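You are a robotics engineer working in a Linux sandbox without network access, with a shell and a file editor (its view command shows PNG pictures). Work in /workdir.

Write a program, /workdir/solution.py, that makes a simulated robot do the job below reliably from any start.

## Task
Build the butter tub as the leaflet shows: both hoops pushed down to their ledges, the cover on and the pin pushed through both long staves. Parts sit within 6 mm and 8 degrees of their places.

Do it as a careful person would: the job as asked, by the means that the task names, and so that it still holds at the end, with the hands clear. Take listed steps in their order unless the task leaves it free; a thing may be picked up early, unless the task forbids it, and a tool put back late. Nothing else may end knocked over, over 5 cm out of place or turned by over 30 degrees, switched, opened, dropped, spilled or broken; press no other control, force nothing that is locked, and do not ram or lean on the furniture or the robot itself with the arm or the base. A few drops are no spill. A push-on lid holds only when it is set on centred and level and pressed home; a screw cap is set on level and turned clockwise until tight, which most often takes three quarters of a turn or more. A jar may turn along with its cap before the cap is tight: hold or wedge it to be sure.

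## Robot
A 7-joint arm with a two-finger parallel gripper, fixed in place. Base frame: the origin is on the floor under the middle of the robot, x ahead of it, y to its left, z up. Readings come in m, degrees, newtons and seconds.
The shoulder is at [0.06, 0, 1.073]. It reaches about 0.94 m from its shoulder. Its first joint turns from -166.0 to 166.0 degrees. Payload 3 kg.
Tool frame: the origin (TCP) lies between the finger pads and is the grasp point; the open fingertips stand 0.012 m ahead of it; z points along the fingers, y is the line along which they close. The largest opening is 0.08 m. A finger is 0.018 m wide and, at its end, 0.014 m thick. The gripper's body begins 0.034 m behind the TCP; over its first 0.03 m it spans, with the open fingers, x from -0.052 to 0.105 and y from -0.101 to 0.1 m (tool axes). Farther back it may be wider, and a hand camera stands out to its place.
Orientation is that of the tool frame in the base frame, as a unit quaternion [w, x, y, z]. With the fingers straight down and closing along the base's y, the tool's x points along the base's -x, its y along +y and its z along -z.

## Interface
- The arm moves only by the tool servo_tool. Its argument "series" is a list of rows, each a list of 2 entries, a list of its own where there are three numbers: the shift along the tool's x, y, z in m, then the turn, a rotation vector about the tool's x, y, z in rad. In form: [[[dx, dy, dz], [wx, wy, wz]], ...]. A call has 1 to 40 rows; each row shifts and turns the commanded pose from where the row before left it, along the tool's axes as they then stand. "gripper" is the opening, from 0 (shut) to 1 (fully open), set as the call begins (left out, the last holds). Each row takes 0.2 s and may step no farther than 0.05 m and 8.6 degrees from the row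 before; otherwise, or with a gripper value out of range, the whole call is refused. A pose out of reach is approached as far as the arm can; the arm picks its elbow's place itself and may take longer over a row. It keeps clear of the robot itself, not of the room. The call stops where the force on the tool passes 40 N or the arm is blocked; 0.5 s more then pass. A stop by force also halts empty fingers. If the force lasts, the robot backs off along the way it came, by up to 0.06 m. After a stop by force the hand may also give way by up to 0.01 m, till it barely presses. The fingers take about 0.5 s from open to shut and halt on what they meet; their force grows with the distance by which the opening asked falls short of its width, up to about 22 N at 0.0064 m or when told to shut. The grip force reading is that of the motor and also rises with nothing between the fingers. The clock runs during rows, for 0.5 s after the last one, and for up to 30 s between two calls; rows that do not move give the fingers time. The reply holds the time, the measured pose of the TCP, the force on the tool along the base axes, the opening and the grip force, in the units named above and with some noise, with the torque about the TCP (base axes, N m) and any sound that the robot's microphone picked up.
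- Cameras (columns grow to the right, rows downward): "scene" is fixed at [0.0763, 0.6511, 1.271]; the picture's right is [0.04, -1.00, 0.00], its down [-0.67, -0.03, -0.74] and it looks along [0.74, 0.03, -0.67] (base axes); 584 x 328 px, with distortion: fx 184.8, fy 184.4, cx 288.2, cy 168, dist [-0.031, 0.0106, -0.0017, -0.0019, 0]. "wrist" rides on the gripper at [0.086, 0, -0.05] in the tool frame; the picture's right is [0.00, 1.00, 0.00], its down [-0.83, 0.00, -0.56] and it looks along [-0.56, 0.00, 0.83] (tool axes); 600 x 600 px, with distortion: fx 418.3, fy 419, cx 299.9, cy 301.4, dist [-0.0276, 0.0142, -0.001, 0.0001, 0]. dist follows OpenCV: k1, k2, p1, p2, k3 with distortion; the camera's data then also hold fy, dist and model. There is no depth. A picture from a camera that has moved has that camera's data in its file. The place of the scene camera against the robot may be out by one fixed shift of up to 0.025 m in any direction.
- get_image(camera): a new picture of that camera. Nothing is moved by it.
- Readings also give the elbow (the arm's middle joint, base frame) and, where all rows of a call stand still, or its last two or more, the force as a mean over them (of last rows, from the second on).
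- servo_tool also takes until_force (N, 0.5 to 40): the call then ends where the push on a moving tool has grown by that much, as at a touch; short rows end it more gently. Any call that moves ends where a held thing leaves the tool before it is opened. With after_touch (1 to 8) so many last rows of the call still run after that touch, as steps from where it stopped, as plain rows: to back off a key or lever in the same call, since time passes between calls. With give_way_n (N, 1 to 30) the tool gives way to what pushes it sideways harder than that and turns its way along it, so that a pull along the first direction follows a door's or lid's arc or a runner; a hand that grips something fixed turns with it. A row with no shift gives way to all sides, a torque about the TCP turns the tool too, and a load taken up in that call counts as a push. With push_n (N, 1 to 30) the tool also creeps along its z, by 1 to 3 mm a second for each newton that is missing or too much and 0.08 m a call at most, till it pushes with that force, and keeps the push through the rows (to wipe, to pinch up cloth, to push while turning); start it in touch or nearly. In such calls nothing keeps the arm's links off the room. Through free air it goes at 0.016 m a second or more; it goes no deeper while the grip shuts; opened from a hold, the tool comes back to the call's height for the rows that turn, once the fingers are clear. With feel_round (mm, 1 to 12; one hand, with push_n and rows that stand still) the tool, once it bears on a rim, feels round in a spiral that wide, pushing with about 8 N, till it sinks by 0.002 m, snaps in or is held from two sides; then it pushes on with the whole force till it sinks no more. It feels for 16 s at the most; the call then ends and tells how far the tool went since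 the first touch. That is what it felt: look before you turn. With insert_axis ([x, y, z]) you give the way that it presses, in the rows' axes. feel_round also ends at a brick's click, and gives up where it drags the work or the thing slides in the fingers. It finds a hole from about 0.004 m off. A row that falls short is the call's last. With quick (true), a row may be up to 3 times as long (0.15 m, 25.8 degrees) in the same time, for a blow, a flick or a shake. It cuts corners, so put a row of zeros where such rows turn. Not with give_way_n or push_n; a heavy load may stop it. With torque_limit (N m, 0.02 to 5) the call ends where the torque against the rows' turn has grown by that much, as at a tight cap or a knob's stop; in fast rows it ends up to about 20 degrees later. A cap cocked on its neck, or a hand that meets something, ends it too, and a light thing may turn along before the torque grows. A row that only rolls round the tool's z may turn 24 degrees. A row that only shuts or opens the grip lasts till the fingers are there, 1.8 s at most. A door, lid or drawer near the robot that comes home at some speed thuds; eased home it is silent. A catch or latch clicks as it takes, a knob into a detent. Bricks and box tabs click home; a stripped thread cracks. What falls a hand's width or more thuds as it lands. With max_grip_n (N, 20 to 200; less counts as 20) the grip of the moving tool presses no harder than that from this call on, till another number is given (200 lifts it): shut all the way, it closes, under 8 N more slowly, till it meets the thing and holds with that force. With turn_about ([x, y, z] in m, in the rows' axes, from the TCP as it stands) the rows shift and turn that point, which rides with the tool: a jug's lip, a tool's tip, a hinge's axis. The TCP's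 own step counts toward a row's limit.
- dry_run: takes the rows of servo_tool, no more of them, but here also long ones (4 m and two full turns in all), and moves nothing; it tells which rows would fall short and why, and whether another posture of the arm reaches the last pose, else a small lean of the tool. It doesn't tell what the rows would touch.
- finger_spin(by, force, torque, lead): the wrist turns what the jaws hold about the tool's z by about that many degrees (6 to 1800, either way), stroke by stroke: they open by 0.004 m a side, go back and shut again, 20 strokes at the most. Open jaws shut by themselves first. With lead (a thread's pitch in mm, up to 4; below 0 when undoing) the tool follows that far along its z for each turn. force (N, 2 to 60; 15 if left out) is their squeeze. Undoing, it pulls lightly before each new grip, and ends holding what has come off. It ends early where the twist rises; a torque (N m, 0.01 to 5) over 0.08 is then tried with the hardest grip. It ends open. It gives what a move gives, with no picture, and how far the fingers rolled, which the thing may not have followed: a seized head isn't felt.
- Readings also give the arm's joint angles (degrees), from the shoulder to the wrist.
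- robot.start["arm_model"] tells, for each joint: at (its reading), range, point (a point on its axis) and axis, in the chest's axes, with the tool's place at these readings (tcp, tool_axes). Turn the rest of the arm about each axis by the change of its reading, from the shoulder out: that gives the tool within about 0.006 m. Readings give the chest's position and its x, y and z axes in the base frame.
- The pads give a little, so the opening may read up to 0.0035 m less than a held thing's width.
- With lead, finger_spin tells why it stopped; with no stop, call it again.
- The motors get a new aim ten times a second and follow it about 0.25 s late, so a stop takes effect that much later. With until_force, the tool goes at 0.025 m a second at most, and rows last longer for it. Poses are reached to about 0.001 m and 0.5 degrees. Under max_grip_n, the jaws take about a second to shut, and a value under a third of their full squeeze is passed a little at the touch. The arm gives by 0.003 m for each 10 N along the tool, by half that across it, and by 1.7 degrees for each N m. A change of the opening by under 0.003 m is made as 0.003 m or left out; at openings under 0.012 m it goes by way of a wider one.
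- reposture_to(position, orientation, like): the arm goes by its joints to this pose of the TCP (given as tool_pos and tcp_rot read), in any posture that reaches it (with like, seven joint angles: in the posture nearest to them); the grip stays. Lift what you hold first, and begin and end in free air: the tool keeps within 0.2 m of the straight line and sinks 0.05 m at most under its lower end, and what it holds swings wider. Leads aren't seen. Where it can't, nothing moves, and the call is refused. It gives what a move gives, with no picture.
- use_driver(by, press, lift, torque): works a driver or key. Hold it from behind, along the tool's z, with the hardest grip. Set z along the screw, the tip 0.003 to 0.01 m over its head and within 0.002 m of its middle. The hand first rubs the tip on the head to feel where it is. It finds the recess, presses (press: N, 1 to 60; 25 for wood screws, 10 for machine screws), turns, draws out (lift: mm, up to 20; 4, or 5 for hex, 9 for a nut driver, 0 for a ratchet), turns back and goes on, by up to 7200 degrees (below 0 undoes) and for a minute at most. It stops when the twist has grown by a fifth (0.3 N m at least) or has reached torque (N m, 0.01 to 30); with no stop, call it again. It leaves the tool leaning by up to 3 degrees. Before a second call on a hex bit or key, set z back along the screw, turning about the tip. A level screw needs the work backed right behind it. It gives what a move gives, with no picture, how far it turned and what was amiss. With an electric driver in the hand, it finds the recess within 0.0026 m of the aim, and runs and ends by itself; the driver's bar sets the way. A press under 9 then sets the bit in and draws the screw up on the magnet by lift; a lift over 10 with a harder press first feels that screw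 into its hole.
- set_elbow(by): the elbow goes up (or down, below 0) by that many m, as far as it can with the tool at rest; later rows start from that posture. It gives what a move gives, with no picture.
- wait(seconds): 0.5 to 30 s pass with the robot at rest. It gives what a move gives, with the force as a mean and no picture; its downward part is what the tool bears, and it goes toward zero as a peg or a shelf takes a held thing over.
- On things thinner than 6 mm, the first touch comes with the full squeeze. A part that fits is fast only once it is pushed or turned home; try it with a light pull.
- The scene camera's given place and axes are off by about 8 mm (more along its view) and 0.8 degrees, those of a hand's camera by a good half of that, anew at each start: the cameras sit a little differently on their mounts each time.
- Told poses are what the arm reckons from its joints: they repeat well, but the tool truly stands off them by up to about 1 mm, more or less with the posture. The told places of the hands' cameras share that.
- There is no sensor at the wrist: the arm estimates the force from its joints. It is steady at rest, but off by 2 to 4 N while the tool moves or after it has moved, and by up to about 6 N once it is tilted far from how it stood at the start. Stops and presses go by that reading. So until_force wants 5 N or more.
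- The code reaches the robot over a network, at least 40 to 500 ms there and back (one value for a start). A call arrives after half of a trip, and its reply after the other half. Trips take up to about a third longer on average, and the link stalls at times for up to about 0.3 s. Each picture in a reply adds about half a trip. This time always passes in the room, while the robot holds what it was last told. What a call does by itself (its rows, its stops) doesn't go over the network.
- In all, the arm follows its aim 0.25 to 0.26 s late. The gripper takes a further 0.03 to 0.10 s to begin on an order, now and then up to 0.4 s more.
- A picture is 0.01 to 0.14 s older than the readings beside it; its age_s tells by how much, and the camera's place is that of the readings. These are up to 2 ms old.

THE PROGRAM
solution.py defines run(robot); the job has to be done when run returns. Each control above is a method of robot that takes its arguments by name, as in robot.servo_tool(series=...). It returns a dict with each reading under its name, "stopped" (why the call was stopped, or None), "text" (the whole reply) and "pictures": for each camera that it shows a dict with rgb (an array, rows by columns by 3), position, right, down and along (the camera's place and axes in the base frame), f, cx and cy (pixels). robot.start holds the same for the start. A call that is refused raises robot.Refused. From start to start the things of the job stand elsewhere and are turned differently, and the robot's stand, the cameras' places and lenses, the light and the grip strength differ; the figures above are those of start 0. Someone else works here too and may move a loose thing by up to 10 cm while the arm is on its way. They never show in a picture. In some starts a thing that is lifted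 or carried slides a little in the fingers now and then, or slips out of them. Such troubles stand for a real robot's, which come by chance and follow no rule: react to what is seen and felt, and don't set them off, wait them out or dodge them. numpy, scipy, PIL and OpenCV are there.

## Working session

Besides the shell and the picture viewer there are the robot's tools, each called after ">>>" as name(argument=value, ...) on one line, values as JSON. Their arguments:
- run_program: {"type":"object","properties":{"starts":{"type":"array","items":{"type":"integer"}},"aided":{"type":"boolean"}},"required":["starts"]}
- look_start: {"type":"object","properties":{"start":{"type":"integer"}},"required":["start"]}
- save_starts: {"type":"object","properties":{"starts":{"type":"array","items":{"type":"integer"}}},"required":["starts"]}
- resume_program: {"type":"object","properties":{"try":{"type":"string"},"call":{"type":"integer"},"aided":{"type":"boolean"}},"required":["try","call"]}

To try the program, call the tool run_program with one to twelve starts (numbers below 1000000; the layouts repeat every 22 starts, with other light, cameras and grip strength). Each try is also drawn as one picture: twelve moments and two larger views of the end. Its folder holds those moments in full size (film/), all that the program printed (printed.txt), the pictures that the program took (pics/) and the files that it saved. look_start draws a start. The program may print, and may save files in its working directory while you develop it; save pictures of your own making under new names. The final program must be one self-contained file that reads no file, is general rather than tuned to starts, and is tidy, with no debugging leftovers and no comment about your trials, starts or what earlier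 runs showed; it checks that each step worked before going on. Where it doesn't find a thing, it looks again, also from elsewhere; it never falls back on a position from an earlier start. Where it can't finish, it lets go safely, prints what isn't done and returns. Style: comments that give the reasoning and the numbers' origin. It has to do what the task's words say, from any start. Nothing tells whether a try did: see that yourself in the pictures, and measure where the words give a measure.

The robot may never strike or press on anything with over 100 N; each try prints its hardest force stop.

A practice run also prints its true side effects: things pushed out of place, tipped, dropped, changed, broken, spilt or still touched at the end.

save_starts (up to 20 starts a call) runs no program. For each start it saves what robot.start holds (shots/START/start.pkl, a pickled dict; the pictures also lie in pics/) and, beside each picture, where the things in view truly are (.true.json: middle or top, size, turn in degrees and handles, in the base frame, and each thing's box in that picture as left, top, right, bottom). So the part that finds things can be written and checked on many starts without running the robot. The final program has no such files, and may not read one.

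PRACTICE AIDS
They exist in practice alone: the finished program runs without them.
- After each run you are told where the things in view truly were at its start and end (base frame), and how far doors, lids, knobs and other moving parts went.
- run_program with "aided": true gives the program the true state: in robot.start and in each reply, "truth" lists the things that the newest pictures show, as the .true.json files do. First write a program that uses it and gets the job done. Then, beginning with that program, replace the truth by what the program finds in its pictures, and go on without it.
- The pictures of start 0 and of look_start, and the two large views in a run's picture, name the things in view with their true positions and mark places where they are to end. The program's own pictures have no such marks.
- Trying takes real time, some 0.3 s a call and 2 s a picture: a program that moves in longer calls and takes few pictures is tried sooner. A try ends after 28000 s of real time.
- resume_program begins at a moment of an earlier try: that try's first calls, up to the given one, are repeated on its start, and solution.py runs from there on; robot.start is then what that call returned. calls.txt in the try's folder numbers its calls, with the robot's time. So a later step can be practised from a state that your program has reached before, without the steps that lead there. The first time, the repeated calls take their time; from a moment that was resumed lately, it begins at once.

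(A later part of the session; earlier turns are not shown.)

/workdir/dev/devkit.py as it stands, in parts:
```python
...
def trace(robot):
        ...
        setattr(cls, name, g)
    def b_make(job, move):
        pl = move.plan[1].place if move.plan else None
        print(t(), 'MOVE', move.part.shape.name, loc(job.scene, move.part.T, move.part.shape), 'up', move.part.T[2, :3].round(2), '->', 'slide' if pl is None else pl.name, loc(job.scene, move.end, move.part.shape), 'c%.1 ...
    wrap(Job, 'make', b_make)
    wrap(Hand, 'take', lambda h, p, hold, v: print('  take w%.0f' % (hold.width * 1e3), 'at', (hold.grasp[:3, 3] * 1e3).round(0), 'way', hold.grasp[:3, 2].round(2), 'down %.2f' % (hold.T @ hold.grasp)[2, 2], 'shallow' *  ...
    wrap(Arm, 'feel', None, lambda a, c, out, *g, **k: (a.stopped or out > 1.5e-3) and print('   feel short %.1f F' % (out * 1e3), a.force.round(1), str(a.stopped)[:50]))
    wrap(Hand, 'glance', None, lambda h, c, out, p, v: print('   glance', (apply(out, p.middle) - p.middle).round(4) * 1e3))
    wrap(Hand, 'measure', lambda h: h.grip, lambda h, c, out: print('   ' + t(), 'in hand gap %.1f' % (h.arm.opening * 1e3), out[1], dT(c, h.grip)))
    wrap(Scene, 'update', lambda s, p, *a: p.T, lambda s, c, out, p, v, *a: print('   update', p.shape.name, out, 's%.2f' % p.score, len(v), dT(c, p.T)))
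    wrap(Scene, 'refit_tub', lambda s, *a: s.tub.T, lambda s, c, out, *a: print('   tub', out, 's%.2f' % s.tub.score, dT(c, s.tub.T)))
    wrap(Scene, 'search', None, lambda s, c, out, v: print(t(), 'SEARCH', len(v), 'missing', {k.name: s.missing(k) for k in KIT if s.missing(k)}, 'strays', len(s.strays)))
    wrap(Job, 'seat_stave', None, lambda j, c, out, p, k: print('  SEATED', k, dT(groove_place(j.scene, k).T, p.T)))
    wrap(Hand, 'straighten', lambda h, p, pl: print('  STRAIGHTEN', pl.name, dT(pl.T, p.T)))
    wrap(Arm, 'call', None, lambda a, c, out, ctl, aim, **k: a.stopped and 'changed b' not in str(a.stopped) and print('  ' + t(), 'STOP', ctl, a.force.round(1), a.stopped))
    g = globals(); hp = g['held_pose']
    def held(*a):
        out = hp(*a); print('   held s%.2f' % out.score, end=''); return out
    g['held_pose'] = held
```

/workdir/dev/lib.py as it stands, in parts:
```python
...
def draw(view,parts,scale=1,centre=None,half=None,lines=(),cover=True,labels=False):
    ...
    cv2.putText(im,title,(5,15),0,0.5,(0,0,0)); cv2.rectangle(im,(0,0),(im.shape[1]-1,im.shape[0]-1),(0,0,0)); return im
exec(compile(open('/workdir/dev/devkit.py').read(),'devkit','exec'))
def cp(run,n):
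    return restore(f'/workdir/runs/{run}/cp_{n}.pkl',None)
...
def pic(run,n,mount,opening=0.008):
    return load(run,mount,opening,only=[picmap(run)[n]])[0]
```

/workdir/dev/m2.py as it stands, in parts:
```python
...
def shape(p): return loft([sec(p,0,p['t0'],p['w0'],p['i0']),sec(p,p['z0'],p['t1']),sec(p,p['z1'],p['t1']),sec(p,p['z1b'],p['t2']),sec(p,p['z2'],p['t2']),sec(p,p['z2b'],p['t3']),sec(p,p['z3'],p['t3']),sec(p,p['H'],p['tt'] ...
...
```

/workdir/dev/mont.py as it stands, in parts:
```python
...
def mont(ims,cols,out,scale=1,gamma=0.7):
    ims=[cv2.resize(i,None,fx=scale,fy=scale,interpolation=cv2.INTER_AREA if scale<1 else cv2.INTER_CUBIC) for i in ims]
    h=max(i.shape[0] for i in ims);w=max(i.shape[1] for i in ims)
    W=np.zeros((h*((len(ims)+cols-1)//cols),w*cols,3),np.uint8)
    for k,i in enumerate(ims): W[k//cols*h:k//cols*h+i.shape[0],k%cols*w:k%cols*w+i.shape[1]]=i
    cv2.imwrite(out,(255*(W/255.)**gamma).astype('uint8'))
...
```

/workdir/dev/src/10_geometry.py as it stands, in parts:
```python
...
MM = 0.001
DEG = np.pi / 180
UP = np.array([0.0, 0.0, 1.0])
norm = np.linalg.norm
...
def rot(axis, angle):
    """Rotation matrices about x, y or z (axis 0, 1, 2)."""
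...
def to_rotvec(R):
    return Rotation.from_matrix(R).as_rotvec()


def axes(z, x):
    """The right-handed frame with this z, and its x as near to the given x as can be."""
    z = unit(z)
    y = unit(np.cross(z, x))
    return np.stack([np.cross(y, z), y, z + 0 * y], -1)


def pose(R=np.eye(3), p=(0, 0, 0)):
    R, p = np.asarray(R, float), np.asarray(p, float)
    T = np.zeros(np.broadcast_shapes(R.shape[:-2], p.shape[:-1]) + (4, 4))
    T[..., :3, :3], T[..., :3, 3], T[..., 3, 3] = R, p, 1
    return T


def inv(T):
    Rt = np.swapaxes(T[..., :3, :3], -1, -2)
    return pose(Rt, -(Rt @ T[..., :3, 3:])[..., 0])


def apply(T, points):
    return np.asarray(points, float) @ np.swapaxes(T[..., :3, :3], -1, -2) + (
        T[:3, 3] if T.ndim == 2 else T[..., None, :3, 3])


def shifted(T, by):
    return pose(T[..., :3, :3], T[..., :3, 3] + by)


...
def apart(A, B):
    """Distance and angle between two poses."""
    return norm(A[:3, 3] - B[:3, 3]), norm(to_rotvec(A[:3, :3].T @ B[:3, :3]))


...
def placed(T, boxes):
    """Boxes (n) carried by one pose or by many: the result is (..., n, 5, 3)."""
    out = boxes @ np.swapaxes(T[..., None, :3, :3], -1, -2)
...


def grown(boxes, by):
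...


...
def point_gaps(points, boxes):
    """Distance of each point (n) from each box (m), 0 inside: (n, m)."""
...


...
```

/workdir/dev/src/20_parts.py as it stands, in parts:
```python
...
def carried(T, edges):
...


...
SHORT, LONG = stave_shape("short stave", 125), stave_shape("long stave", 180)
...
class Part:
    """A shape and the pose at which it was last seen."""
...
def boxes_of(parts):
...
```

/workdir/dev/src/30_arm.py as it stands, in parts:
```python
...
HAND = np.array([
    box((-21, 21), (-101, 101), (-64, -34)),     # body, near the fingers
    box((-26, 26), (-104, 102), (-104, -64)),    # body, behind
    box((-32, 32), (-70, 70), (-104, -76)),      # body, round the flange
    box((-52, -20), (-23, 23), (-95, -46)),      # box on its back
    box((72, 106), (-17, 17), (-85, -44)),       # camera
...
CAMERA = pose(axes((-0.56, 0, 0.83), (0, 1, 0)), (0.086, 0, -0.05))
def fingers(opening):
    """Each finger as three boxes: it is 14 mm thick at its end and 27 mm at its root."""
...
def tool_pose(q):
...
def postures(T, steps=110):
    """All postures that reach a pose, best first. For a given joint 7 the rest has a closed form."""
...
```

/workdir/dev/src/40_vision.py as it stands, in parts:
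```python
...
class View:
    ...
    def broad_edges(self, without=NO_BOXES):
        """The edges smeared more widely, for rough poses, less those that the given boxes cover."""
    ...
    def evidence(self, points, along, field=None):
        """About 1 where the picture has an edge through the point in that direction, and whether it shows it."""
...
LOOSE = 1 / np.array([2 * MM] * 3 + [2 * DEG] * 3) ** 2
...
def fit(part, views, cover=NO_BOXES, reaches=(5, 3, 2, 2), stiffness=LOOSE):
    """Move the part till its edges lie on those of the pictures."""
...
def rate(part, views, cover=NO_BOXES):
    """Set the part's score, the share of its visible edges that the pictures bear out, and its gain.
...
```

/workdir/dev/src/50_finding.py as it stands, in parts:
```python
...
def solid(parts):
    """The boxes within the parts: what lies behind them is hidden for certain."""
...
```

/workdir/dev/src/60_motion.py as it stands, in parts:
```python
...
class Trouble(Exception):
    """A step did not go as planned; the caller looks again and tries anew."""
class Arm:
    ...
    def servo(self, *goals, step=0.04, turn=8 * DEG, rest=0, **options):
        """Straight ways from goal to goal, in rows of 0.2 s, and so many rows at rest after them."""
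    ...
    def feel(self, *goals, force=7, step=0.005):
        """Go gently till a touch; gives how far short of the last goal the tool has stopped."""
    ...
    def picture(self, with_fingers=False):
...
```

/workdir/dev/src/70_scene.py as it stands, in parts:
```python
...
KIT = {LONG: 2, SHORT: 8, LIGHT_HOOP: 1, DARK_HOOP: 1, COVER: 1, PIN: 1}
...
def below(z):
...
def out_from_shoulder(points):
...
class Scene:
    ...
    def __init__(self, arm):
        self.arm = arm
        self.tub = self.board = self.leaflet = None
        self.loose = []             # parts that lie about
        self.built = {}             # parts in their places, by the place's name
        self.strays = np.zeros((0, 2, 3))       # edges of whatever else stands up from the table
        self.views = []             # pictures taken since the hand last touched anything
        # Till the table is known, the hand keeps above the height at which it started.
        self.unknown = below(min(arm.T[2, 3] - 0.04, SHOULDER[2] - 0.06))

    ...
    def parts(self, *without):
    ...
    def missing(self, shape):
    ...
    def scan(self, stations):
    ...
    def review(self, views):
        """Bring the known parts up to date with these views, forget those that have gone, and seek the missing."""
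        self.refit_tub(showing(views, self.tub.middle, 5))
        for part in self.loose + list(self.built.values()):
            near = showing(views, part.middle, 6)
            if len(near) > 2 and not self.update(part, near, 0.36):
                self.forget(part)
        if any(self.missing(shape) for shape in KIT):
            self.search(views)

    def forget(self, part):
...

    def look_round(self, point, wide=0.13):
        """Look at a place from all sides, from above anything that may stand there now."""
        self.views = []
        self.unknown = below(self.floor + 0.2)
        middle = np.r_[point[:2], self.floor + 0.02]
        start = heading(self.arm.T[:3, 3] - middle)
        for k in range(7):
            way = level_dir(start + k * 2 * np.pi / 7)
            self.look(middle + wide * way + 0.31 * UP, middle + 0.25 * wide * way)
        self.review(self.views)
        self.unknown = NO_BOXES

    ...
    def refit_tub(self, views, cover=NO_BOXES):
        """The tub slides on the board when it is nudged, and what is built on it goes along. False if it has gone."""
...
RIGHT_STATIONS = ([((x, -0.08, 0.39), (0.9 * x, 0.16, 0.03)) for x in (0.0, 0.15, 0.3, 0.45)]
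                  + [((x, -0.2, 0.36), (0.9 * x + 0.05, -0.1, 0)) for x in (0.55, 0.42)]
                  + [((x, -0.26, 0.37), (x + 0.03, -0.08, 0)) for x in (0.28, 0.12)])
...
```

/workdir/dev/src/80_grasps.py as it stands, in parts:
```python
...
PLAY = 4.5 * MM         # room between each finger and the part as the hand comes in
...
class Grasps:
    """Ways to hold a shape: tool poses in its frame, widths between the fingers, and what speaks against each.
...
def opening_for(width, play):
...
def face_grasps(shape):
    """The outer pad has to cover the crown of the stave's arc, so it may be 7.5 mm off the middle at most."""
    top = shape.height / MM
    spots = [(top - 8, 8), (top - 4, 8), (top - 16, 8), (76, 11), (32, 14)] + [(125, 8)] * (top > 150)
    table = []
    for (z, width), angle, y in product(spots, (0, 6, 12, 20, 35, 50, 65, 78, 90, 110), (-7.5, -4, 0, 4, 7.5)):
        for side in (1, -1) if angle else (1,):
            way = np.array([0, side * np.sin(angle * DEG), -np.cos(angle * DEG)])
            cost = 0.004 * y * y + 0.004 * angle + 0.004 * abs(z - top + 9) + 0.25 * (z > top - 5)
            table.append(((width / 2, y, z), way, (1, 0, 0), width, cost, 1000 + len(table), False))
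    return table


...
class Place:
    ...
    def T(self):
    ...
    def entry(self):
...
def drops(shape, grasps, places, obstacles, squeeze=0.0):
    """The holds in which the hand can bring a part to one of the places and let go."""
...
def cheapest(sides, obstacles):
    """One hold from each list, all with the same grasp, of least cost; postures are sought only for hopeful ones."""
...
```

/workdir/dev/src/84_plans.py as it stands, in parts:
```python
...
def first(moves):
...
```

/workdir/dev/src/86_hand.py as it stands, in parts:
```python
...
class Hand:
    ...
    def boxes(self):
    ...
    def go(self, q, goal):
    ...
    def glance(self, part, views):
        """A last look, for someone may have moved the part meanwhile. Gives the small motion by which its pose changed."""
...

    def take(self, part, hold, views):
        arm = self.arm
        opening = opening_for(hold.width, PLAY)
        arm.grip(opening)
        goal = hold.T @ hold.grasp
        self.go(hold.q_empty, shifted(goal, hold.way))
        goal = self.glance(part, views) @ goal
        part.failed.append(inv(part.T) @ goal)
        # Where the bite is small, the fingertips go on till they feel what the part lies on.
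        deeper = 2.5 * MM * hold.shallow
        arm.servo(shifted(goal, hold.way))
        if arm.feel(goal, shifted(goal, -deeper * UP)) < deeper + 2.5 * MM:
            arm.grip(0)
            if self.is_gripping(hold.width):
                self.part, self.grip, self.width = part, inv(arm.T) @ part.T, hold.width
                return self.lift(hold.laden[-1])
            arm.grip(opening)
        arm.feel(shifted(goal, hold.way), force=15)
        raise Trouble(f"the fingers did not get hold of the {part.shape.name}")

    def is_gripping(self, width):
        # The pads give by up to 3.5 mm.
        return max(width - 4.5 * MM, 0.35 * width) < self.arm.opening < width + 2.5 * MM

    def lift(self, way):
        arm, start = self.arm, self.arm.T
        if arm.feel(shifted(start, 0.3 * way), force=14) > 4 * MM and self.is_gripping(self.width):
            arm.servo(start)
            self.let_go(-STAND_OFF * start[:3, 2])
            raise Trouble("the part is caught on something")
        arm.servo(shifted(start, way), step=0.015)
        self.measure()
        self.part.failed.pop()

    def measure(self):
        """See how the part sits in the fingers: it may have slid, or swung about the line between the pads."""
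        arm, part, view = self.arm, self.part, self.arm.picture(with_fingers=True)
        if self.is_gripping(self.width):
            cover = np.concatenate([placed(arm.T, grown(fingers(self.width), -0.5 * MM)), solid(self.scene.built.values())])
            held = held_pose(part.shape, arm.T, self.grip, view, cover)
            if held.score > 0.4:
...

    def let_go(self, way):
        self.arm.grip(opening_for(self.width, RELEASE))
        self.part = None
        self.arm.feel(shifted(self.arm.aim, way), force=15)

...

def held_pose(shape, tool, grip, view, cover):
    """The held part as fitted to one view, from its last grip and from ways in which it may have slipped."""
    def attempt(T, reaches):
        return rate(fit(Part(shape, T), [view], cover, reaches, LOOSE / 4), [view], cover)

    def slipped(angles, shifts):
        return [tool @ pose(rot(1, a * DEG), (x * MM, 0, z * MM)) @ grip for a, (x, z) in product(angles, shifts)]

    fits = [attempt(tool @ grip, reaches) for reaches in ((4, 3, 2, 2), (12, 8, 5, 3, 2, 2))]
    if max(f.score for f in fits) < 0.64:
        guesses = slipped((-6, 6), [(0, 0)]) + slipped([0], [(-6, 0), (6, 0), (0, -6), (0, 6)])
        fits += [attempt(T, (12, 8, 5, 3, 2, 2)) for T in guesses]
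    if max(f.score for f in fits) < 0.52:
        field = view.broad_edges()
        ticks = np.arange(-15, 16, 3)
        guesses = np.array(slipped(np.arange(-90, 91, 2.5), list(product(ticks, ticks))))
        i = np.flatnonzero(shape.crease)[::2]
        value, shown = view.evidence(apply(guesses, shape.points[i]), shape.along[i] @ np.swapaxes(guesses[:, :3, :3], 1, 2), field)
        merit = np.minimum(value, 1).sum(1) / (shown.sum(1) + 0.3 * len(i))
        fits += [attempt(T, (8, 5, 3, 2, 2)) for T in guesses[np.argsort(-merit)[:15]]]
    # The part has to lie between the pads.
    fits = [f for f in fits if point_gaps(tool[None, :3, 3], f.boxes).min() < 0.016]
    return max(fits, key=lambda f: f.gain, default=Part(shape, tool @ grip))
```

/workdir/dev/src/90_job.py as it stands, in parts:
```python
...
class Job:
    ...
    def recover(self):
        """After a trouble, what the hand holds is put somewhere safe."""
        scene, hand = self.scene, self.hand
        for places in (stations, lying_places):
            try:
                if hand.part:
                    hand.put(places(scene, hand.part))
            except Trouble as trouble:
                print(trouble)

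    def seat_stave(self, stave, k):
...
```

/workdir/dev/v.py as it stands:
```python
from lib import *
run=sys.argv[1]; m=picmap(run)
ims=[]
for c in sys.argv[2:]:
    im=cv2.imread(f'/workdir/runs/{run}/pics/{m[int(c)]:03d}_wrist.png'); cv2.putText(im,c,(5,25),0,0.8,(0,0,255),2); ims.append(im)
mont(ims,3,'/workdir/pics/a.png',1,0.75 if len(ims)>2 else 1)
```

```bash
cd /workdir/dev; grep -v checkpoint ../runs/018_start113/printed.txt | cut -c1-150 | sed 's/stopped in row.*changed.*/touch/' | head -170
```

```text
[91 t91 c2] MOVE short stave (-112,-10,62) up [-0. -0.  1.] -> None (-375,5,63) c1.4
   update short stave True s0.66 2 [1.  0.  0.3] [ 0.1 -0.4  0.4]
  take w8 at [  4.   0. 117.] way [ 0.  0. -1.] down -1.00 
   glance [-0.   0.   0.2]
   held s0.76   [108 t114 c2] in hand gap 7.2 True [-0.8  0.4  0. ] [ 0.1  0.3 -0.2]
   held s0.70   [111 t117 c2] in hand gap 7.2 True [0.2 0.8 0.1] [0.1 0.1 0.1]
   feel short 4.7 F [ 1.8 -1.   0.5] touch
[115 t125 c3] MOVE short stave (-144,89,6) up [-0.99 -0.09 -0.07] -> slide (-113,163,-4) cinf
   update short stave True s0.87 2 [-0.7 -0.4 -0.4] [-0.1  0.1  0.9]
   glance [-0.  -0.1  0. ]
   feel short 7.0 F [0.3 0.1 1.3] touch
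   update short stave False s0.87 2 [0. 0. 0.] [0. 0. 0.]
   tub True s0.70 [0.1 0.  0. ] [-0.  0. -0.]
   update short stave False s0.87 6 [0. 0. 0.] [0. 0. 0.]
[163 t185 c6] SEARCH 7 missing {} strays 1
TROUBLE the short stave was not where it had been seen
[163 t185 c7] MOVE long stave (-377,-131,26) up [-1.   -0.04 -0.02] -> 5 (-64,0,95) c0.8
   update long stave True s0.81 2 [-0.5  0.2  0.1] [-0.1 -0.1  0. ]
  take w38 at [  5.   0. 136.] way [ 0.98  0.   -0.17] down -0.98 
   glance [-0.   0.2 -0.1]
   held s0.49   [181 t209 c8] in hand gap 36.0 True [ 0.4 -1.   0.5] [-0.   0.9  3.9]
   held s0.77   [187 t217 c8] in hand gap 36.0 True [-2.6 -1.  -0.2] [-0.1  1.   8.7]
   tub True s0.00 [0. 0. 0.] [0. 0. 0.]
   feel short 4.7 F [1.  1.2 2.8] touch
   tub True s0.67 [-0.1 -0.3 -0. ] [-0.  0. -0.]
   update long stave True s0.61 2 [-0.4  0.3 -0.5] [-0.2 -0.6 -0.2]
  SEATED 5 [-1.4  0.2  0.3] [-0.1  0.2 -0.1]
[199 t236 c9] MOVE long stave (-497,-174,-2) up [-0.97  0.23 -0.07] -> None (-155,-135,90) c2.2
   update long stave True s0.79 2 [ 0.1 -0.2  0.3] [-0.  -0.4  0. ]
  take w39 at [-4.  3. 94.] way [ 0.77 -0.18 -0.62] down -0.75 shallow
   glance [ 0.2 -0.4 -0.8]
   held s0.87   [219 t260 c10] in hand gap 37.8 True [-0.2 -0.9 -0.2] [-0.1  0.  -0.1]
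   held s0.81   [225 t268 c10] in hand gap 37.8 True [0.1 0.3 0.1] [-0.1 -0.   0.1]
   feel short 4.7 F [1.1 0.2 2.6] touch
[229 t276 c10] MOVE long stave (-155,-134,91) up [-0. -0.  1.] -> 0 (64,-0,95) c0.1
   update long stave True s0.62 2 [ 0.3 -0.2 -0.7] [ 0.2 -0.4  0.1]
  take w8 at [  4.   0. 172.] way [ 0.  0. -1.] down -1.00 
   glance [-0.4  0.3  0.4]
   held s0.75   [251 t304 c10] in hand gap 7.2 True [-0.4 -0.   0.3] [ 0.   0.3 -0.1]
   held s0.73   [257 t313 c11] in hand gap 7.2 True [-0.3  0.3  0.1] [-0.1 -0.  -0.1]
   tub True s0.00 [0. 0. 0.] [0. 0. 0.]
   feel short 4.7 F [ 0.9 -0.4  1. ] touch
   tub True s0.67 [-0.1 -0.2  0. ] [-0. -0.  0.]
   update long stave True s0.52 2 [-0.5  0.4 -0.4] [ 0.  -0.8 -0.2]
  SEATED 0 [-0.6  0.4  0.4] [ 0.  -0.  -0.4]
[269 t330 c11] MOVE short stave (-375,4,63) up [-0. -0.  1.] -> 1 (52,39,67) c1.1
   update short stave True s0.65 2 [-0.9 -0.4 -0.8] [ 0.2 -0.1 -0.1]
  take w8 at [  4.   4. 121.] way [ 0.   -0.1  -0.99] down -0.99 
   glance [ 0.5 -0.3  0.5]
  [289 t358 c12] STOP servo_tool [ 0.8 -0.5 -0.9] stopped in row 3: the held thing left the tool; the commanded pose is now the measured one
   tub True s0.78 [0. 0. 0.] [0. 0. 0.]
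   update short stave True s0.76 4 [ 0.2 -0.3 -0.1] [-0.1  0.6 -0.6]
   update short stave True s0.86 6 [ 0.2  0.1 -0.4] [-0.  -0.1  0.2]
   update short stave True s0.83 6 [ 0.1 -0.1  0.1] [-0.  -0.1  0.3]
   update short stave True s0.79 6 [-0.1 -0.9 -0.4] [-0.1 -0.   3.5]
   update short stave True s0.62 6 [-0.   0.  -0.1] [ 0.1 -0.1 -0. ]
   update short stave True s0.78 3 [ 0.5 -0.  -0.2] [ 0.1 -0.1 -0.2]
[312 t380 c14] SEARCH 7 missing {} strays 1
TROUBLE the short stave slipped out of the fingers
[312 t380 c14] MOVE short stave (-381,5,63) up [0.13 0.   0.99] -> 1 (52,39,67) c1.1
   update short stave True s0.80 2 [ 0.4 -0.2 -0. ] [-0.  -0.2  0.2]
  take w8 at [  4.   4. 121.] way [ 0.   -0.1  -0.99] down -0.99 
   glance [ 0.1 -0.1 -0. ]
   held s0.72   [329 t403 c14] in hand gap 6.8 True [-0.3 -0.2 -0.3] [-0.2  0.1 -0.1]
   held s0.70   [334 t409 c14] in hand gap 6.8 True [-0.7  0.1 -0.4] [ 1.7  0.6 -0.6]
   tub True s0.00 [0. 0. 0.] [0. 0. 0.]
   feel short 4.4 F [ 1.3 -0.6  2.3] touch
   tub True s0.61 [0.4 0.1 0. ] [-0.   0.  -0.4]
   update short stave True s0.74 2 [-0.6 -0.4 -0.1] [ 0.8 -2.2 -0.1]
   update long stave True s0.60 2 [-1.8  0.4 -0.3] [0.1 0.6 0.5]
  SEATED 1 [-1.3 -0.1  0.5] [-0.  -0.1  0. ]
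[348 t429 c15] MOVE short stave (-208,93,63) up [0. 0. 1.] -> 4 (-51,39,67) c1.1
   update short stave True s0.56 2 [ 0.1  0.5 -0.1] [-0.   0.2 -0.2]
  take w8 at [  4.  -4. 121.] way [ 0.    0.1  -0.99] down -0.99 
   glance [ 0.   0.1 -0. ]
   held s0.71   [367 t451 c15] in hand gap 6.8 True [-0.8 -0.4  0.1] [ 0.1 -0.1  0.7]
   held s0.75   [370 t456 c16] in hand gap 6.8 True [ 0.8  0.  -0.9] [0.2 0.1 0.4]
   tub True s0.00 [0. 0. 0.] [0. 0. 0.]
   feel short 3.8 F [ 0.9 -0.2  0.4] touch
   tub True s0.59 [-0.2  0.2  0. ] [ 0.  -0.   0.3]
   update short stave True s0.66 2 [-0.6 -0.4  0.4] [-1.3 -1.7 -0. ]
   update long stave True s0.57 2 [ 0.7 -0.  -0.3] [ 0.  -0.5 -0.2]
  SEATED 4 [-2.5 -0.7  0.5] [-0.1  0.5 -0.1]
[384 t476 c17] MOVE short stave (-300,-90,25) up [ 0.95 -0.15  0.28] -> None (-375,-135,63) c1.8
   update short stave True s0.92 2 [ 0.5 -0.2  0.2] [-0.   0.  -0.3]
  take w40 at [12.  0. 77.] way [-0.98  0.   -0.17] down -0.98 
   glance [-0.1 -0.2 -0.2]
   held s0.83   [401 t497 c18] in hand gap 38.5 True [ 3.   0.4 -0.6] [-0.2 -1.2 -5.4]
   held s0.76   [405 t502 c18] in hand gap 38.5 True [ 0.5 -0.5 -0. ] [ 0. -0.  0.]
   feel short 4.3 F [-0.9 -1.1  0.5] touch
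[409 t510 c18] MOVE short stave (-374,-135,63) up [-0.  0.  1.] -> 2 (20,61,67) c0.2
   update short stave True s0.74 2 [ 0.6 -0.3 -0. ] [-0.1  0.   0.5]
  take w8 at [  4.   0. 117.] way [ 0.  0. -1.] down -1.00 
   glance [-0.2  0.1  0.1]
   held s0.52   [426 t528 c18] in hand gap 6.5 True [-5.  -2.2 -7.4] [-1.7  3.2 -0.3]
   held s0.56   [431 t534 c19] in hand gap 6.1 True [-0.5  1.6 -1. ] [0.7 0.1 0.2]
   tub True s0.00 [0. 0. 0.] [0. 0. 0.]
   feel short 10.4 F [0.4 0.3 1.7] touch
   held s0.62   [436 t543 c19] in hand gap 6.1 True [-4.6  0.9 -3.1] [0.5 2.1 0.1]
   tub True s0.00 [0. 0. 0.] [0. 0. 0.]
   feel short 6.7 F [0.5 0.3 2. ] touch
   tub True s0.78 [ 0.  -0.5 -0. ] [ 0.   0.  -0.1]
   update short stave True s0.75 2 [-0.4  0.4 -2.8] [ 0.3 -0.8  0.5]
   update short stave True s0.79 2 [-0.5 -0.5 -0.5] [-0.1  0.4 -0.2]
  SEATED 2 [-1.   0.5 -0.1] [0.  0.  0.6]
[448 t561 c20] MOVE short stave (-240,-95,24) up [-0.95  0.08  0.3 ] -> None (-265,-135,63) c1.8
   update short stave True s0.84 2 [-0.1  0.1  0.1] [ 0.  -0.  -0.5]
  take w38 at [ -1.   0. 113.] way [ 0.79  0.   -0.62] down -0.93 
   glance [ 0.1 -0.2 -0.2]
   held s0.77   [468 t585 c20] in hand gap 37.4 True [-0.4  0.4 -0.3] [ 0.7  0.  -1.1]
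   held s0.76   [474 t594 c20] in hand gap 37.4 True [ 0.3 -0.   0.1] [-0.2 -0.2 -0.2]
   feel short 4.4 F [1.1 0.9 2.4] touch
[478 t602 c20] MOVE short stave (-265,-134,63) up [ 0. -0.  1.] -> 3 (-20,60,67) c0.2
   update short stave True s0.79 2 [ 0.2  0.1 -0.1] [-0.   0.1  0.4]
  take w8 at [  4.   0. 117.] way [ 0.  0. -1.] down -1.00 
   glance [ 0.3 -0.2 -0.3]
   held s0.25   [495 t621 c21] in hand gap 5.0 False [0. 0. 0.] [ 0. -0.  0.]
   held s0.42   [499 t626 c22] in hand gap 4.7 True [  -3.3 -135.4   95.3] [-82.2   0.2  -2.2]
   tub True s0.00 [0. 0. 0.] [0. 0. 0.]
  [500 t628 c22] STOP servo_tool [ 1.1  0.1 -1. ] stopped in row 3: the held thing left the tool; the commanded pose is now the measured one
   feel short 40.1 F [ 0.7  0.4 -0.1] touch
   feel short 17.8 F [1.5 1.2 0.1] None
   tub True s0.00 [0. 0. 0.] [0. 0. 0.]
Traceback (most recent call last):
  File "solution.py", line 2660, in run
    job.next_stave()
    ~~~~~~~~~~~~~~^^
  File "solution.py", line 2559, in next_stave
    place = self.make(move)
  File "solution.py", line 2628, in g
    out = f(self, *a, **k)
  File "solution.py", line 2516, in make
    return hand.put(places)
           ~~~~~~~~^^^^^^^^
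  File "solution.py", line 2418, in put
    view, _ = self.measure()
              ~~~~~~~~~~~~^^
  File "solution.py", line 2628, in g
    out = f(self, *a, **k)
  File "solution.py", line 2381, in measure
    self.scene.look_round(arm.T[:3, 3], 0.16)
    ~~~~~~~~~~~~~~~~~~~~~^^^^^^^^^^^^^^^^^^^^
  File "solution.py", line 1579, in look_round
    self.review(self.views)
    ~~~~~~~~~~~^^^^^^^^^^^^
  File "solution.py", line 1564, in review
    self.search(views)
    ~~~~~~~~~~~^^^^^^^
  File "solution.py", line 2628, in g
    out = f(self, *a, **k)
  File "solution.py", line 1549, in search
    self.loose += find_staves(lines, views, self.parts(), self.floor, grid, wanted)
                  ~~~~~~~~~~~^^^^^^^^^^^^^^^^^^^^^^^^^^^^^^^^^^^^^^^^^^^^^^^^^^^^^^
  File "solution.py", line 1079, in find_staves
    feet = upright_edges(fields, grid) if attempt else []
           ~~~~~~~~~~~~~^^^^^^^^^^^^^^
  File "solution.py", line 999, in upright_edges
    return [grid[cell] for cell in peaks(np.float32(found / (looks + 12)), count, 7)]
                                   ~~~~~^^^^^^^^^^^^^^^^^^^^^^^^^^^^^^^^^^^^^^^^^^^^
  File "solution.py", line 798, in peaks
    rows, columns = np.nonzero(image >= cv2.dilate(image, np.ones((apart_cells, apart_cells))))
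                                        ~~~~~~~~~~^^^^^^^^^^^^^^^^^^^^^^^^^^^^^^^^^^^^^^^^^^^^
cv2.error: OpenCV(4.12.0) :-1: error: (-5:Bad argument) in function 'dilate'
> Overload resolution failed:
>  - src is not a numpy array, neither a scalar
>  - Expected Ptr<cv::UMat> for argument 'src'
```

View /workdir/runs/018_start113/film.png

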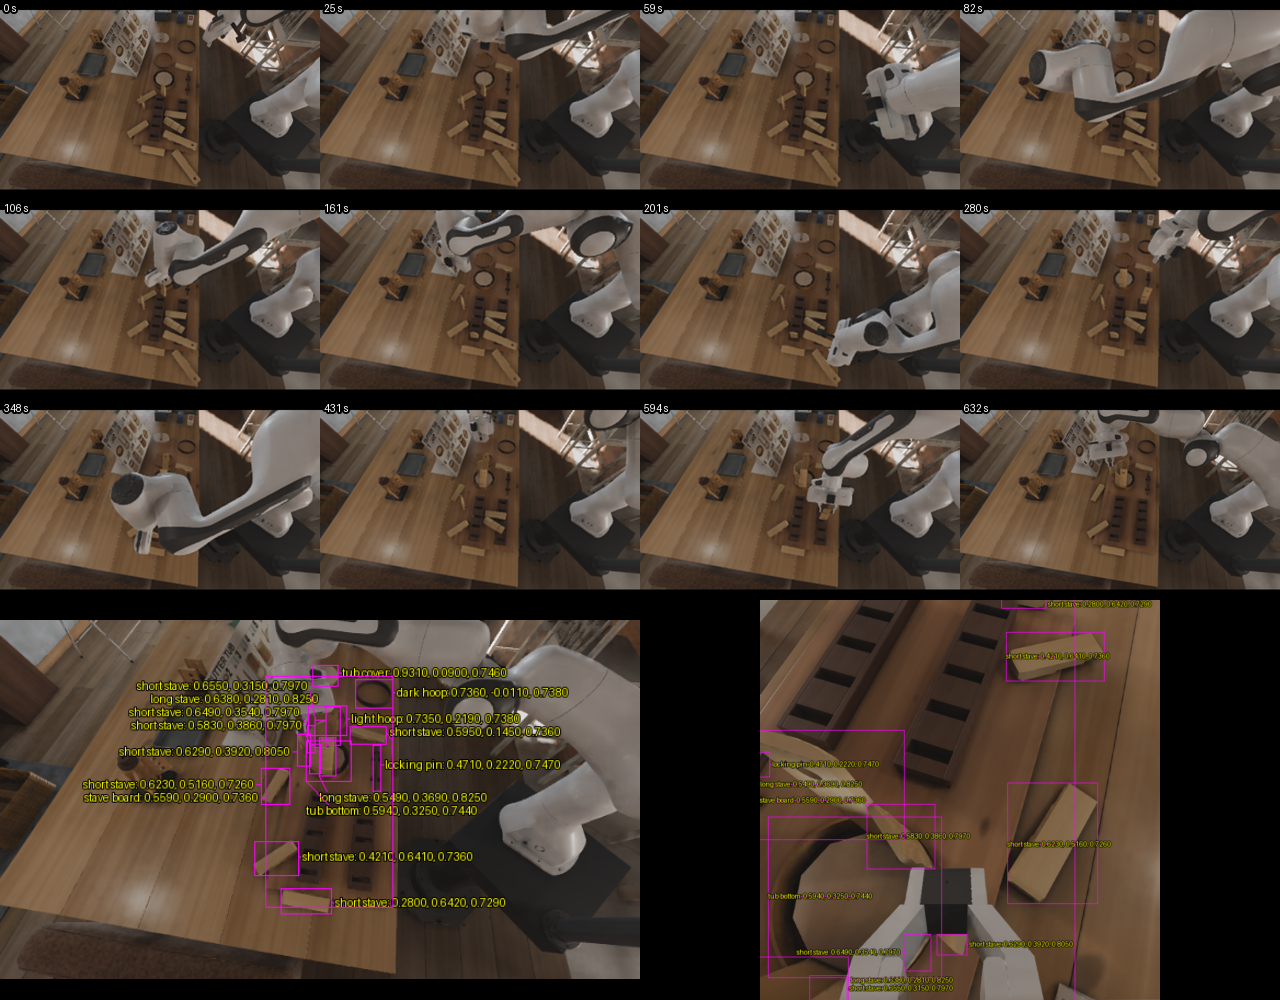

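```bash
cd /workdir/dev; python v.py 018_start113 367 426 431 436 495 499
```

```text
(no output)
```

View /workdir/pics/a.png

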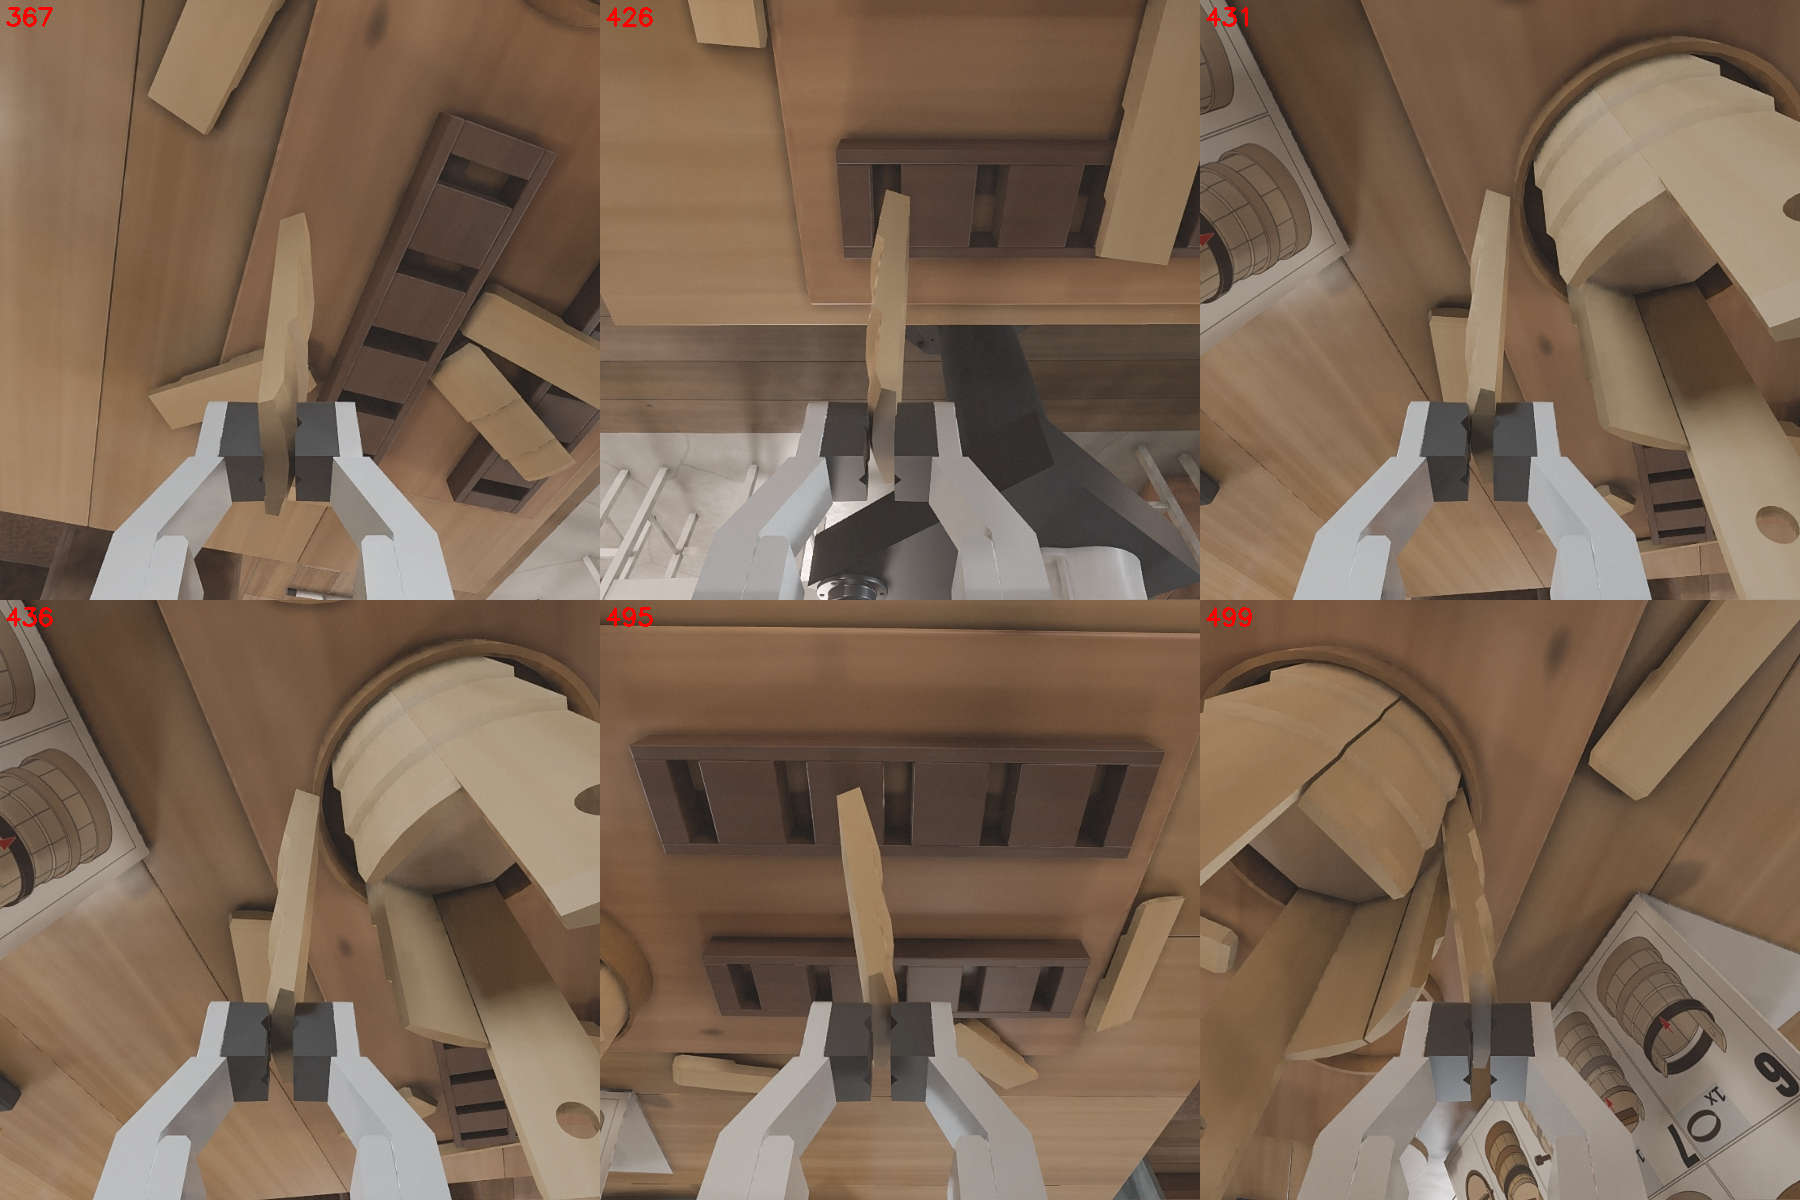

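```bash
cd /workdir/dev; python - <<'E'
def sub(f,a,b):
    s=open(f).read(); assert s.count(a)==1,(f,a,s.count(a)); open(f,'w').write(s.replace(a,b))
sub('src/80_grasps.py','''    """The outer pad has to cover the crown of the stave's arc, so it may be 7.5 mm off the middle at most."""
    top = shape.height / MM
    spots = [(top - 8, 8), (top - 4, 8), (top - 16, 8), (76, 11), (32, 14)] + [(125, 8)] * (top > 150)
''','''    """The outer pad has to cover the crown of the stave's arc, so it may be 7.5 mm off the middle at most.

    The deeper the stave is in the fingers, the farther it can slide before it falls.
    """
    top = shape.height / MM
    spots = [(top - 4, 8), (top - 8, 8), (top - 14, 8), (top - 29, 8 if top > 150 else 11), (76, 11), (32, 14)]
    spots += [(125, 8)] * (top > 150)
''')
sub('src/80_grasps.py','''cost = 0.004 * y * y + 0.004 * angle + 0.004 * abs(z - top + 9) + 0.25 * (z > top - 5)''',
 '''cost = 0.004 * y * y + 0.005 * angle + 0.003 * max(0, top - 30 - z) + np.exp((z - top) / 12)''')
s=open('src/86_hand.py').read()
a=s.index('    def take('); b=s.index('    def let_go(')
s=s[:a]+'''    def take(self, part, hold, views):
        arm = self.arm
        opening = opening_for(hold.width, PLAY)
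        arm.grip(opening)
        goal = hold.T @ hold.grasp
        self.go(hold.q_empty, shifted(goal, hold.way))
        goal = self.glance(part, views) @ goal
        part.failed.append(inv(part.T) @ goal)
        # Where the bite is small, the fingertips go on till they feel what the part lies on.
        deeper = 2.5 * MM * hold.shallow
        arm.servo(shifted(goal, hold.way))
        if arm.feel(goal, shifted(goal, -deeper * UP)) < deeper + 2.5 * MM:
            arm.grip(0)
            self.width = hold.width
            if self.is_gripping():
                self.part, self.grip = part, inv(arm.T) @ part.T
                return self.lift(hold)
            arm.grip(opening)
        arm.feel(shifted(goal, hold.way), force=15)
        raise Trouble(f"the fingers did not get hold of the {part.shape.name}")

    def is_gripping(self):
        # The pads give by up to 3.5 mm.
        return max(self.width - 5 * MM, 0.35 * self.width) < self.arm.opening < self.width + 2.5 * MM

    def lift(self, hold):
        """Lift the part free, and see that it still sits well enough in the fingers to be carried."""
        arm, part, start, way, gripped = self.arm, self.part, self.arm.T, hold.laden[-1], self.grip
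        if arm.feel(shifted(start, 0.3 * way), force=14) > 4 * MM and self.is_gripping():
            arm.servo(start)
            self.let_go(hold.way)
            raise Trouble(f"the {part.shape.name} is caught on something")
        arm.servo(shifted(start, way), step=0.015)
        if not self.measure():
            arm.feel(start, force=6)
            self.let_go(hold.way)
            self.scene.look_round(part.middle)
            raise Trouble(f"the {part.shape.name} was not to be seen in the fingers")
        part.failed.pop()
        if apart(inv(gripped), inv(self.grip))[0] > 6 * MM and point_gaps(arm.T[None, :3, 3], part.boxes).min() > 3 * MM:
            raise Trouble(f"the {part.shape.name} has slid to the ends of the fingers")

    def measure(self):
        """See how the part sits in the fingers, for it may slide or swing. Gives the view, if it shows that."""
        arm, part, view = self.arm, self.part, self.arm.picture(with_fingers=True)
        if not self.is_gripping():
            self.part = None
            self.scene.forget(part)
            self.let_go(0.03 * UP)
            self.scene.look_round(arm.T[:3, 3], 0.16)
            raise Trouble(f"the {part.shape.name} slipped out of the fingers")
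        cover = np.concatenate([placed(arm.T, grown(fingers(arm.opening + MM), -0.5 * MM)), solid(self.scene.built.values())])
        held = held_pose(part.shape, arm.T, self.grip, view, cover)
        if held:
            self.grip, part.T = inv(arm.T) @ held.T, held.T
        return held and view

    def bring(self, places):
        """Carry the part to where the way into the best of the places begins; gives the hold and a view from there."""
        obstacles = self.scene.obstacles(self.part)
        for _ in range(3):
            planned = inv(self.grip)
            grasp = Grasps(planned[None], np.array([self.width]), np.zeros(1), np.zeros(1), np.zeros(1, bool))
            plan = first(cheapest([drops(self.part.shape, grasp, places, obstacles, squeeze)], obstacles)
                         for squeeze in (0, 1.5 * MM, 3 * MM))
            if not plan:
                break
            try:
                self.go(plan[0].q_laden, shifted(plan[0].T @ planned, plan[0].laden[-1]))
            finally:
                view = self.measure()
            if not view:
                break
            if np.all(np.less(apart(planned, inv(self.grip)), (2 * MM, 2 * DEG))):
                return plan[0], view
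        raise Trouble(f"held as it is, the {self.part.shape.name} cannot be put there")

    def put(self, places):
        """Set the part down in one of the places, and let go once it is felt to rest there. Gives the place."""
        arm, scene, part = self.arm, self.scene, self.part
        # If the foot catches on an edge, it tries a little to each side.
        for aside in ((0, 0), (0, 0), (1.5, 0), (-1.5, 0), (0, 1.5), (0, -1.5)):
            hold, view = self.bring(places)
            place, places = hold.place, [hold.place]
            local = inv(place.T) @ hold.T
            cover = placed(arm.T, grown(np.concatenate([fingers(arm.opening), self.boxes[len(HAND) + 6:]]), MM))
            if place.frame is scene.tub and not scene.refit_tub([view], cover):
                raise Trouble("the tub is not where it was")
            goal = place.T @ pose(p=(*np.multiply(aside, MM), 0)) @ local @ inv(self.grip)
            way = [shifted(goal, offset) for offset in place.entry[::-1]]
            arm.feel(*way, shifted(goal, -4 * MM * UP), force=6, step=0.004)
            off = arm.T[:3, 3] - goal[:3, 3]
            if off[2] < place.slack and norm(off[:2]) < 3 * MM and self.is_gripping():
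                part.T = arm.T @ self.grip
                self.let_go(hold.way)
                return place
            arm.feel(*[T for T in way[:0:-1] if T[2, 3] > arm.T[2, 3] - MM], way[0], force=15)
        raise Trouble(f"the {part.shape.name} does not go in")

    def put_anyhow(self):
        """However the part may hang, lower it over the roomiest spot in reach till it touches, and let go."""
        arm, scene = self.arm, self.scene
        x, y = np.meshgrid(np.arange(-0.36, 0.37, 0.03), np.arange(-0.15, 0.06, 0.03))
        spots = apply(scene.board.T, np.c_[x.ravel(), y.ravel(), 0 * x.ravel()])
        tall = boxes_of(p for p in scene.parts(self.part) if p is scene.tub or p.middle[2] > scene.floor + 0.05)
        merit = (np.minimum(point_gaps(spots, np.concatenate([scene.clutter, tall])).min(1), 0.2)
                 + np.minimum(point_gaps(spots, boxes_of(scene.parts(self.part, scene.board))).min(1), 0.07)
                 - np.maximum(0, out_from_shoulder(spots) - 0.62) - 0.1 * norm(spots - arm.T[:3, 3], axis=1))
        spot = spots[merit.argmax()]
        above = pose(axes(-UP, arm.T[:3, 0] - arm.T[:3, 2]), spot + 0.2 * UP)
        try:
            options = np.concatenate([postures(above @ pose(rot(2, a * DEG)))[:1] for a in range(0, 360, 45)])
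            q = options[np.abs(options - arm.q).max(1).argmin()]
            self.go(q, tool_pose(q))
        finally:
            arm.feel(shifted(arm.T, (spot[2] + 0.012 - arm.T[2, 3]) * UP), force=6)
            scene.forget(self.part)
            self.let_go(0.06 * UP)
        scene.look_round(spot)

'''+s[b:]
a=s.index('def held_pose')
s=s[:a]+'''def held_pose(shape, tool, grip, view, cover):
    """The held part as fitted to one view, from its last grip and from ways in which it may have slipped; or None."""
    def attempt(T, reaches):
        return rate(fit(Part(shape, T), [view], cover, reaches, LOOSE / 4), [view], cover)

    def slipped(swings, tilts, shifts):
        return np.array([tool @ pose(rot(1, swing * DEG) @ rot(0, tilt * DEG), (x * MM, 0, z * MM)) @ grip
                         for swing, tilt, (x, z) in product(swings, tilts, shifts)])

    def likeliest(guesses, count):
        i = np.flatnonzero(shape.crease)[::2]
        along = shape.along[i] @ np.swapaxes(guesses[:, :3, :3], 1, 2)
        value, shown = view.evidence(apply(guesses, shape.points[i]), along, view.broad_edges())
        merit = np.minimum(value, 1).sum(1) / (shown.sum(1) + 0.3 * len(i))
        return [attempt(T, (8, 5, 3, 2, 2)) for T in guesses[np.argsort(-merit)[:count]]]

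    def best(fits, least):
        # The part has to lie between the pads.
        fits = [f for f in fits if f.score > least and point_gaps(apply(tool, [0.008 * UP]), f.boxes).min() < 0.011]
        return max(fits, key=lambda f: f.gain, default=None)

    near = [attempt(tool @ grip, reaches) for reaches in ((4, 3, 2, 2), (12, 8, 5, 3, 2, 2))]
    if not best(near, 0.66):
        down = -tool[2, [0, 2]]
        shifts = [d * down + step for d in range(0, 25, 3) for step in ((0, 0), (3, 0), (-3, 0), (0, 3), (0, -3))]
        near += likeliest(slipped(range(-9, 10, 3), range(-8, 9, 2), shifts), 20)
    ticks = np.arange(-15, 16, 3)
    return (best(near, 0.55) or best(likeliest(slipped(np.arange(-90, 91, 2.5), [0], list(product(ticks, ticks))), 15), 0.6)
            or best(near, 0.45))
'''
open('src/86_hand.py','w').write(s)
sub('src/90_job.py','''        for places in (stations, lying_places):
            try:
                if hand.part:
                    hand.put(places(scene, hand.part))
            except Trouble as trouble:
                print(trouble)
''','''        for choose in (stations, lying_places, None):
            try:
                if hand.part and choose:
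                    places = choose(scene, hand.part)
                    for place in places:
                        place.cost += 10 * norm(place.T[:3, 3] - hand.part.middle)
                    hand.put(places)
                elif hand.part:
                    hand.put_anyhow()
            except Trouble as trouble:
                print(trouble)
''')
sub('src/70_scene.py','''        if any(self.missing(shape) for shape in KIT):''','''        if len(views) > 2 and any(self.missing(shape) for shape in KIT):''')
sub('src/70_scene.py','''        self.views = []
        self.unknown = below(self.floor + 0.2)
        middle =''','''        self.rise()
        middle =''')
sub('src/70_scene.py','''        self.views = []
        self.unknown = below(self.floor + 0.2)
        self.scan(RIGHT_STATIONS + ''','''        self.rise()
        self.scan(RIGHT_STATIONS + ''')
sub('src/70_scene.py','''    def look_round(self''','''    def rise(self):
        """Go up out of the work, and keep above it: a long stave may stand anywhere now."""
        self.views = []
        if self.arm.T[2, 3] < self.floor + 0.2:
            self.arm.feel(shifted(self.arm.T, (self.floor + 0.22 - self.arm.T[2, 3]) * UP), force=12, step=0.02)
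        self.unknown = below(self.floor + 0.2)

    def look_round(self''')
sub('devkit.py',"""% (h.arm.opening * 1e3), out[1], dT""","""% (h.arm.opening * 1e3), bool(out), dT""")
sub('devkit.py',"""print('   held s%.2f' % out.score, end='')""","""print('   held s%.2f' % (out.score if out else 0), end='')""")
E
cat > t3.py <<'E'
from lib import *
job=cp('018_start113',478); scene=job.scene; mount=job.arm.mount
ims=[]
def g(z,y=0,flip=1): return inv(pose(axes((0,0,-1),flip*np.cross((1,0,0),(0,0,-1))),np.array([4,y,z])*MM))
for c,gap,flip in ((426,6.5,0),(431,6.1,0),(436,6.1,0),(495,5,1),(499,4.7,1)):
    v=pic('018_start113',c,mount,None); tool=v.told@inv(CAMERA)
    grip=g(117,0,1-2*flip)
    cover=np.concatenate([placed(tool,grown(fingers(gap*MM+MM),-0.5*MM)),solid(scene.built.values())])
    t=time.time(); h=held_pose(SHORT,tool,grip,v,cover)
    if h:
        D=inv(h.T)@tool; print(c,'%.2f'%h.score,D[:3,3]*1e3,to_rotvec((inv(grip)@inv(tool)@h.T)[:3,:3])/DEG,'%.1fs'%(time.time()-t))
    else: print(c,None)
    ims.append(draw(v,[h or Part(SHORT,tool@grip)],1.5)[200:800,250:650])
mont(ims,5,'/workdir/pics/a.png',1,1)
E
python t3.py
```

```text
426 None
431 None
436 None
495 None
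499 None
```

```bash
cd /workdir/dev; sed -i 's/1-2\*flip/2*flip-1/' t3.py; python t3.py
```

```text
426 0.71 [  3.0618  -0.5786 131.5588] [-0.1837  2.8074  0.0723] 0.2s
431 0.71 [  2.7635  -0.5084 131.4994] [-0.1191  2.9786  0.1588] 0.2s
436 0.74 [  2.3104  -0.5922 131.642 ] [-0.2515  5.1936  0.064 ] 0.2s
495 0.57 [  1.154   -2.0761 133.2382] [-2.4354 10.2808  0.5415] 0.2s
499 0.66 [  1.2462  -0.8439 134.9984] [-1.0578  9.7551  0.358 ] 0.2s
```

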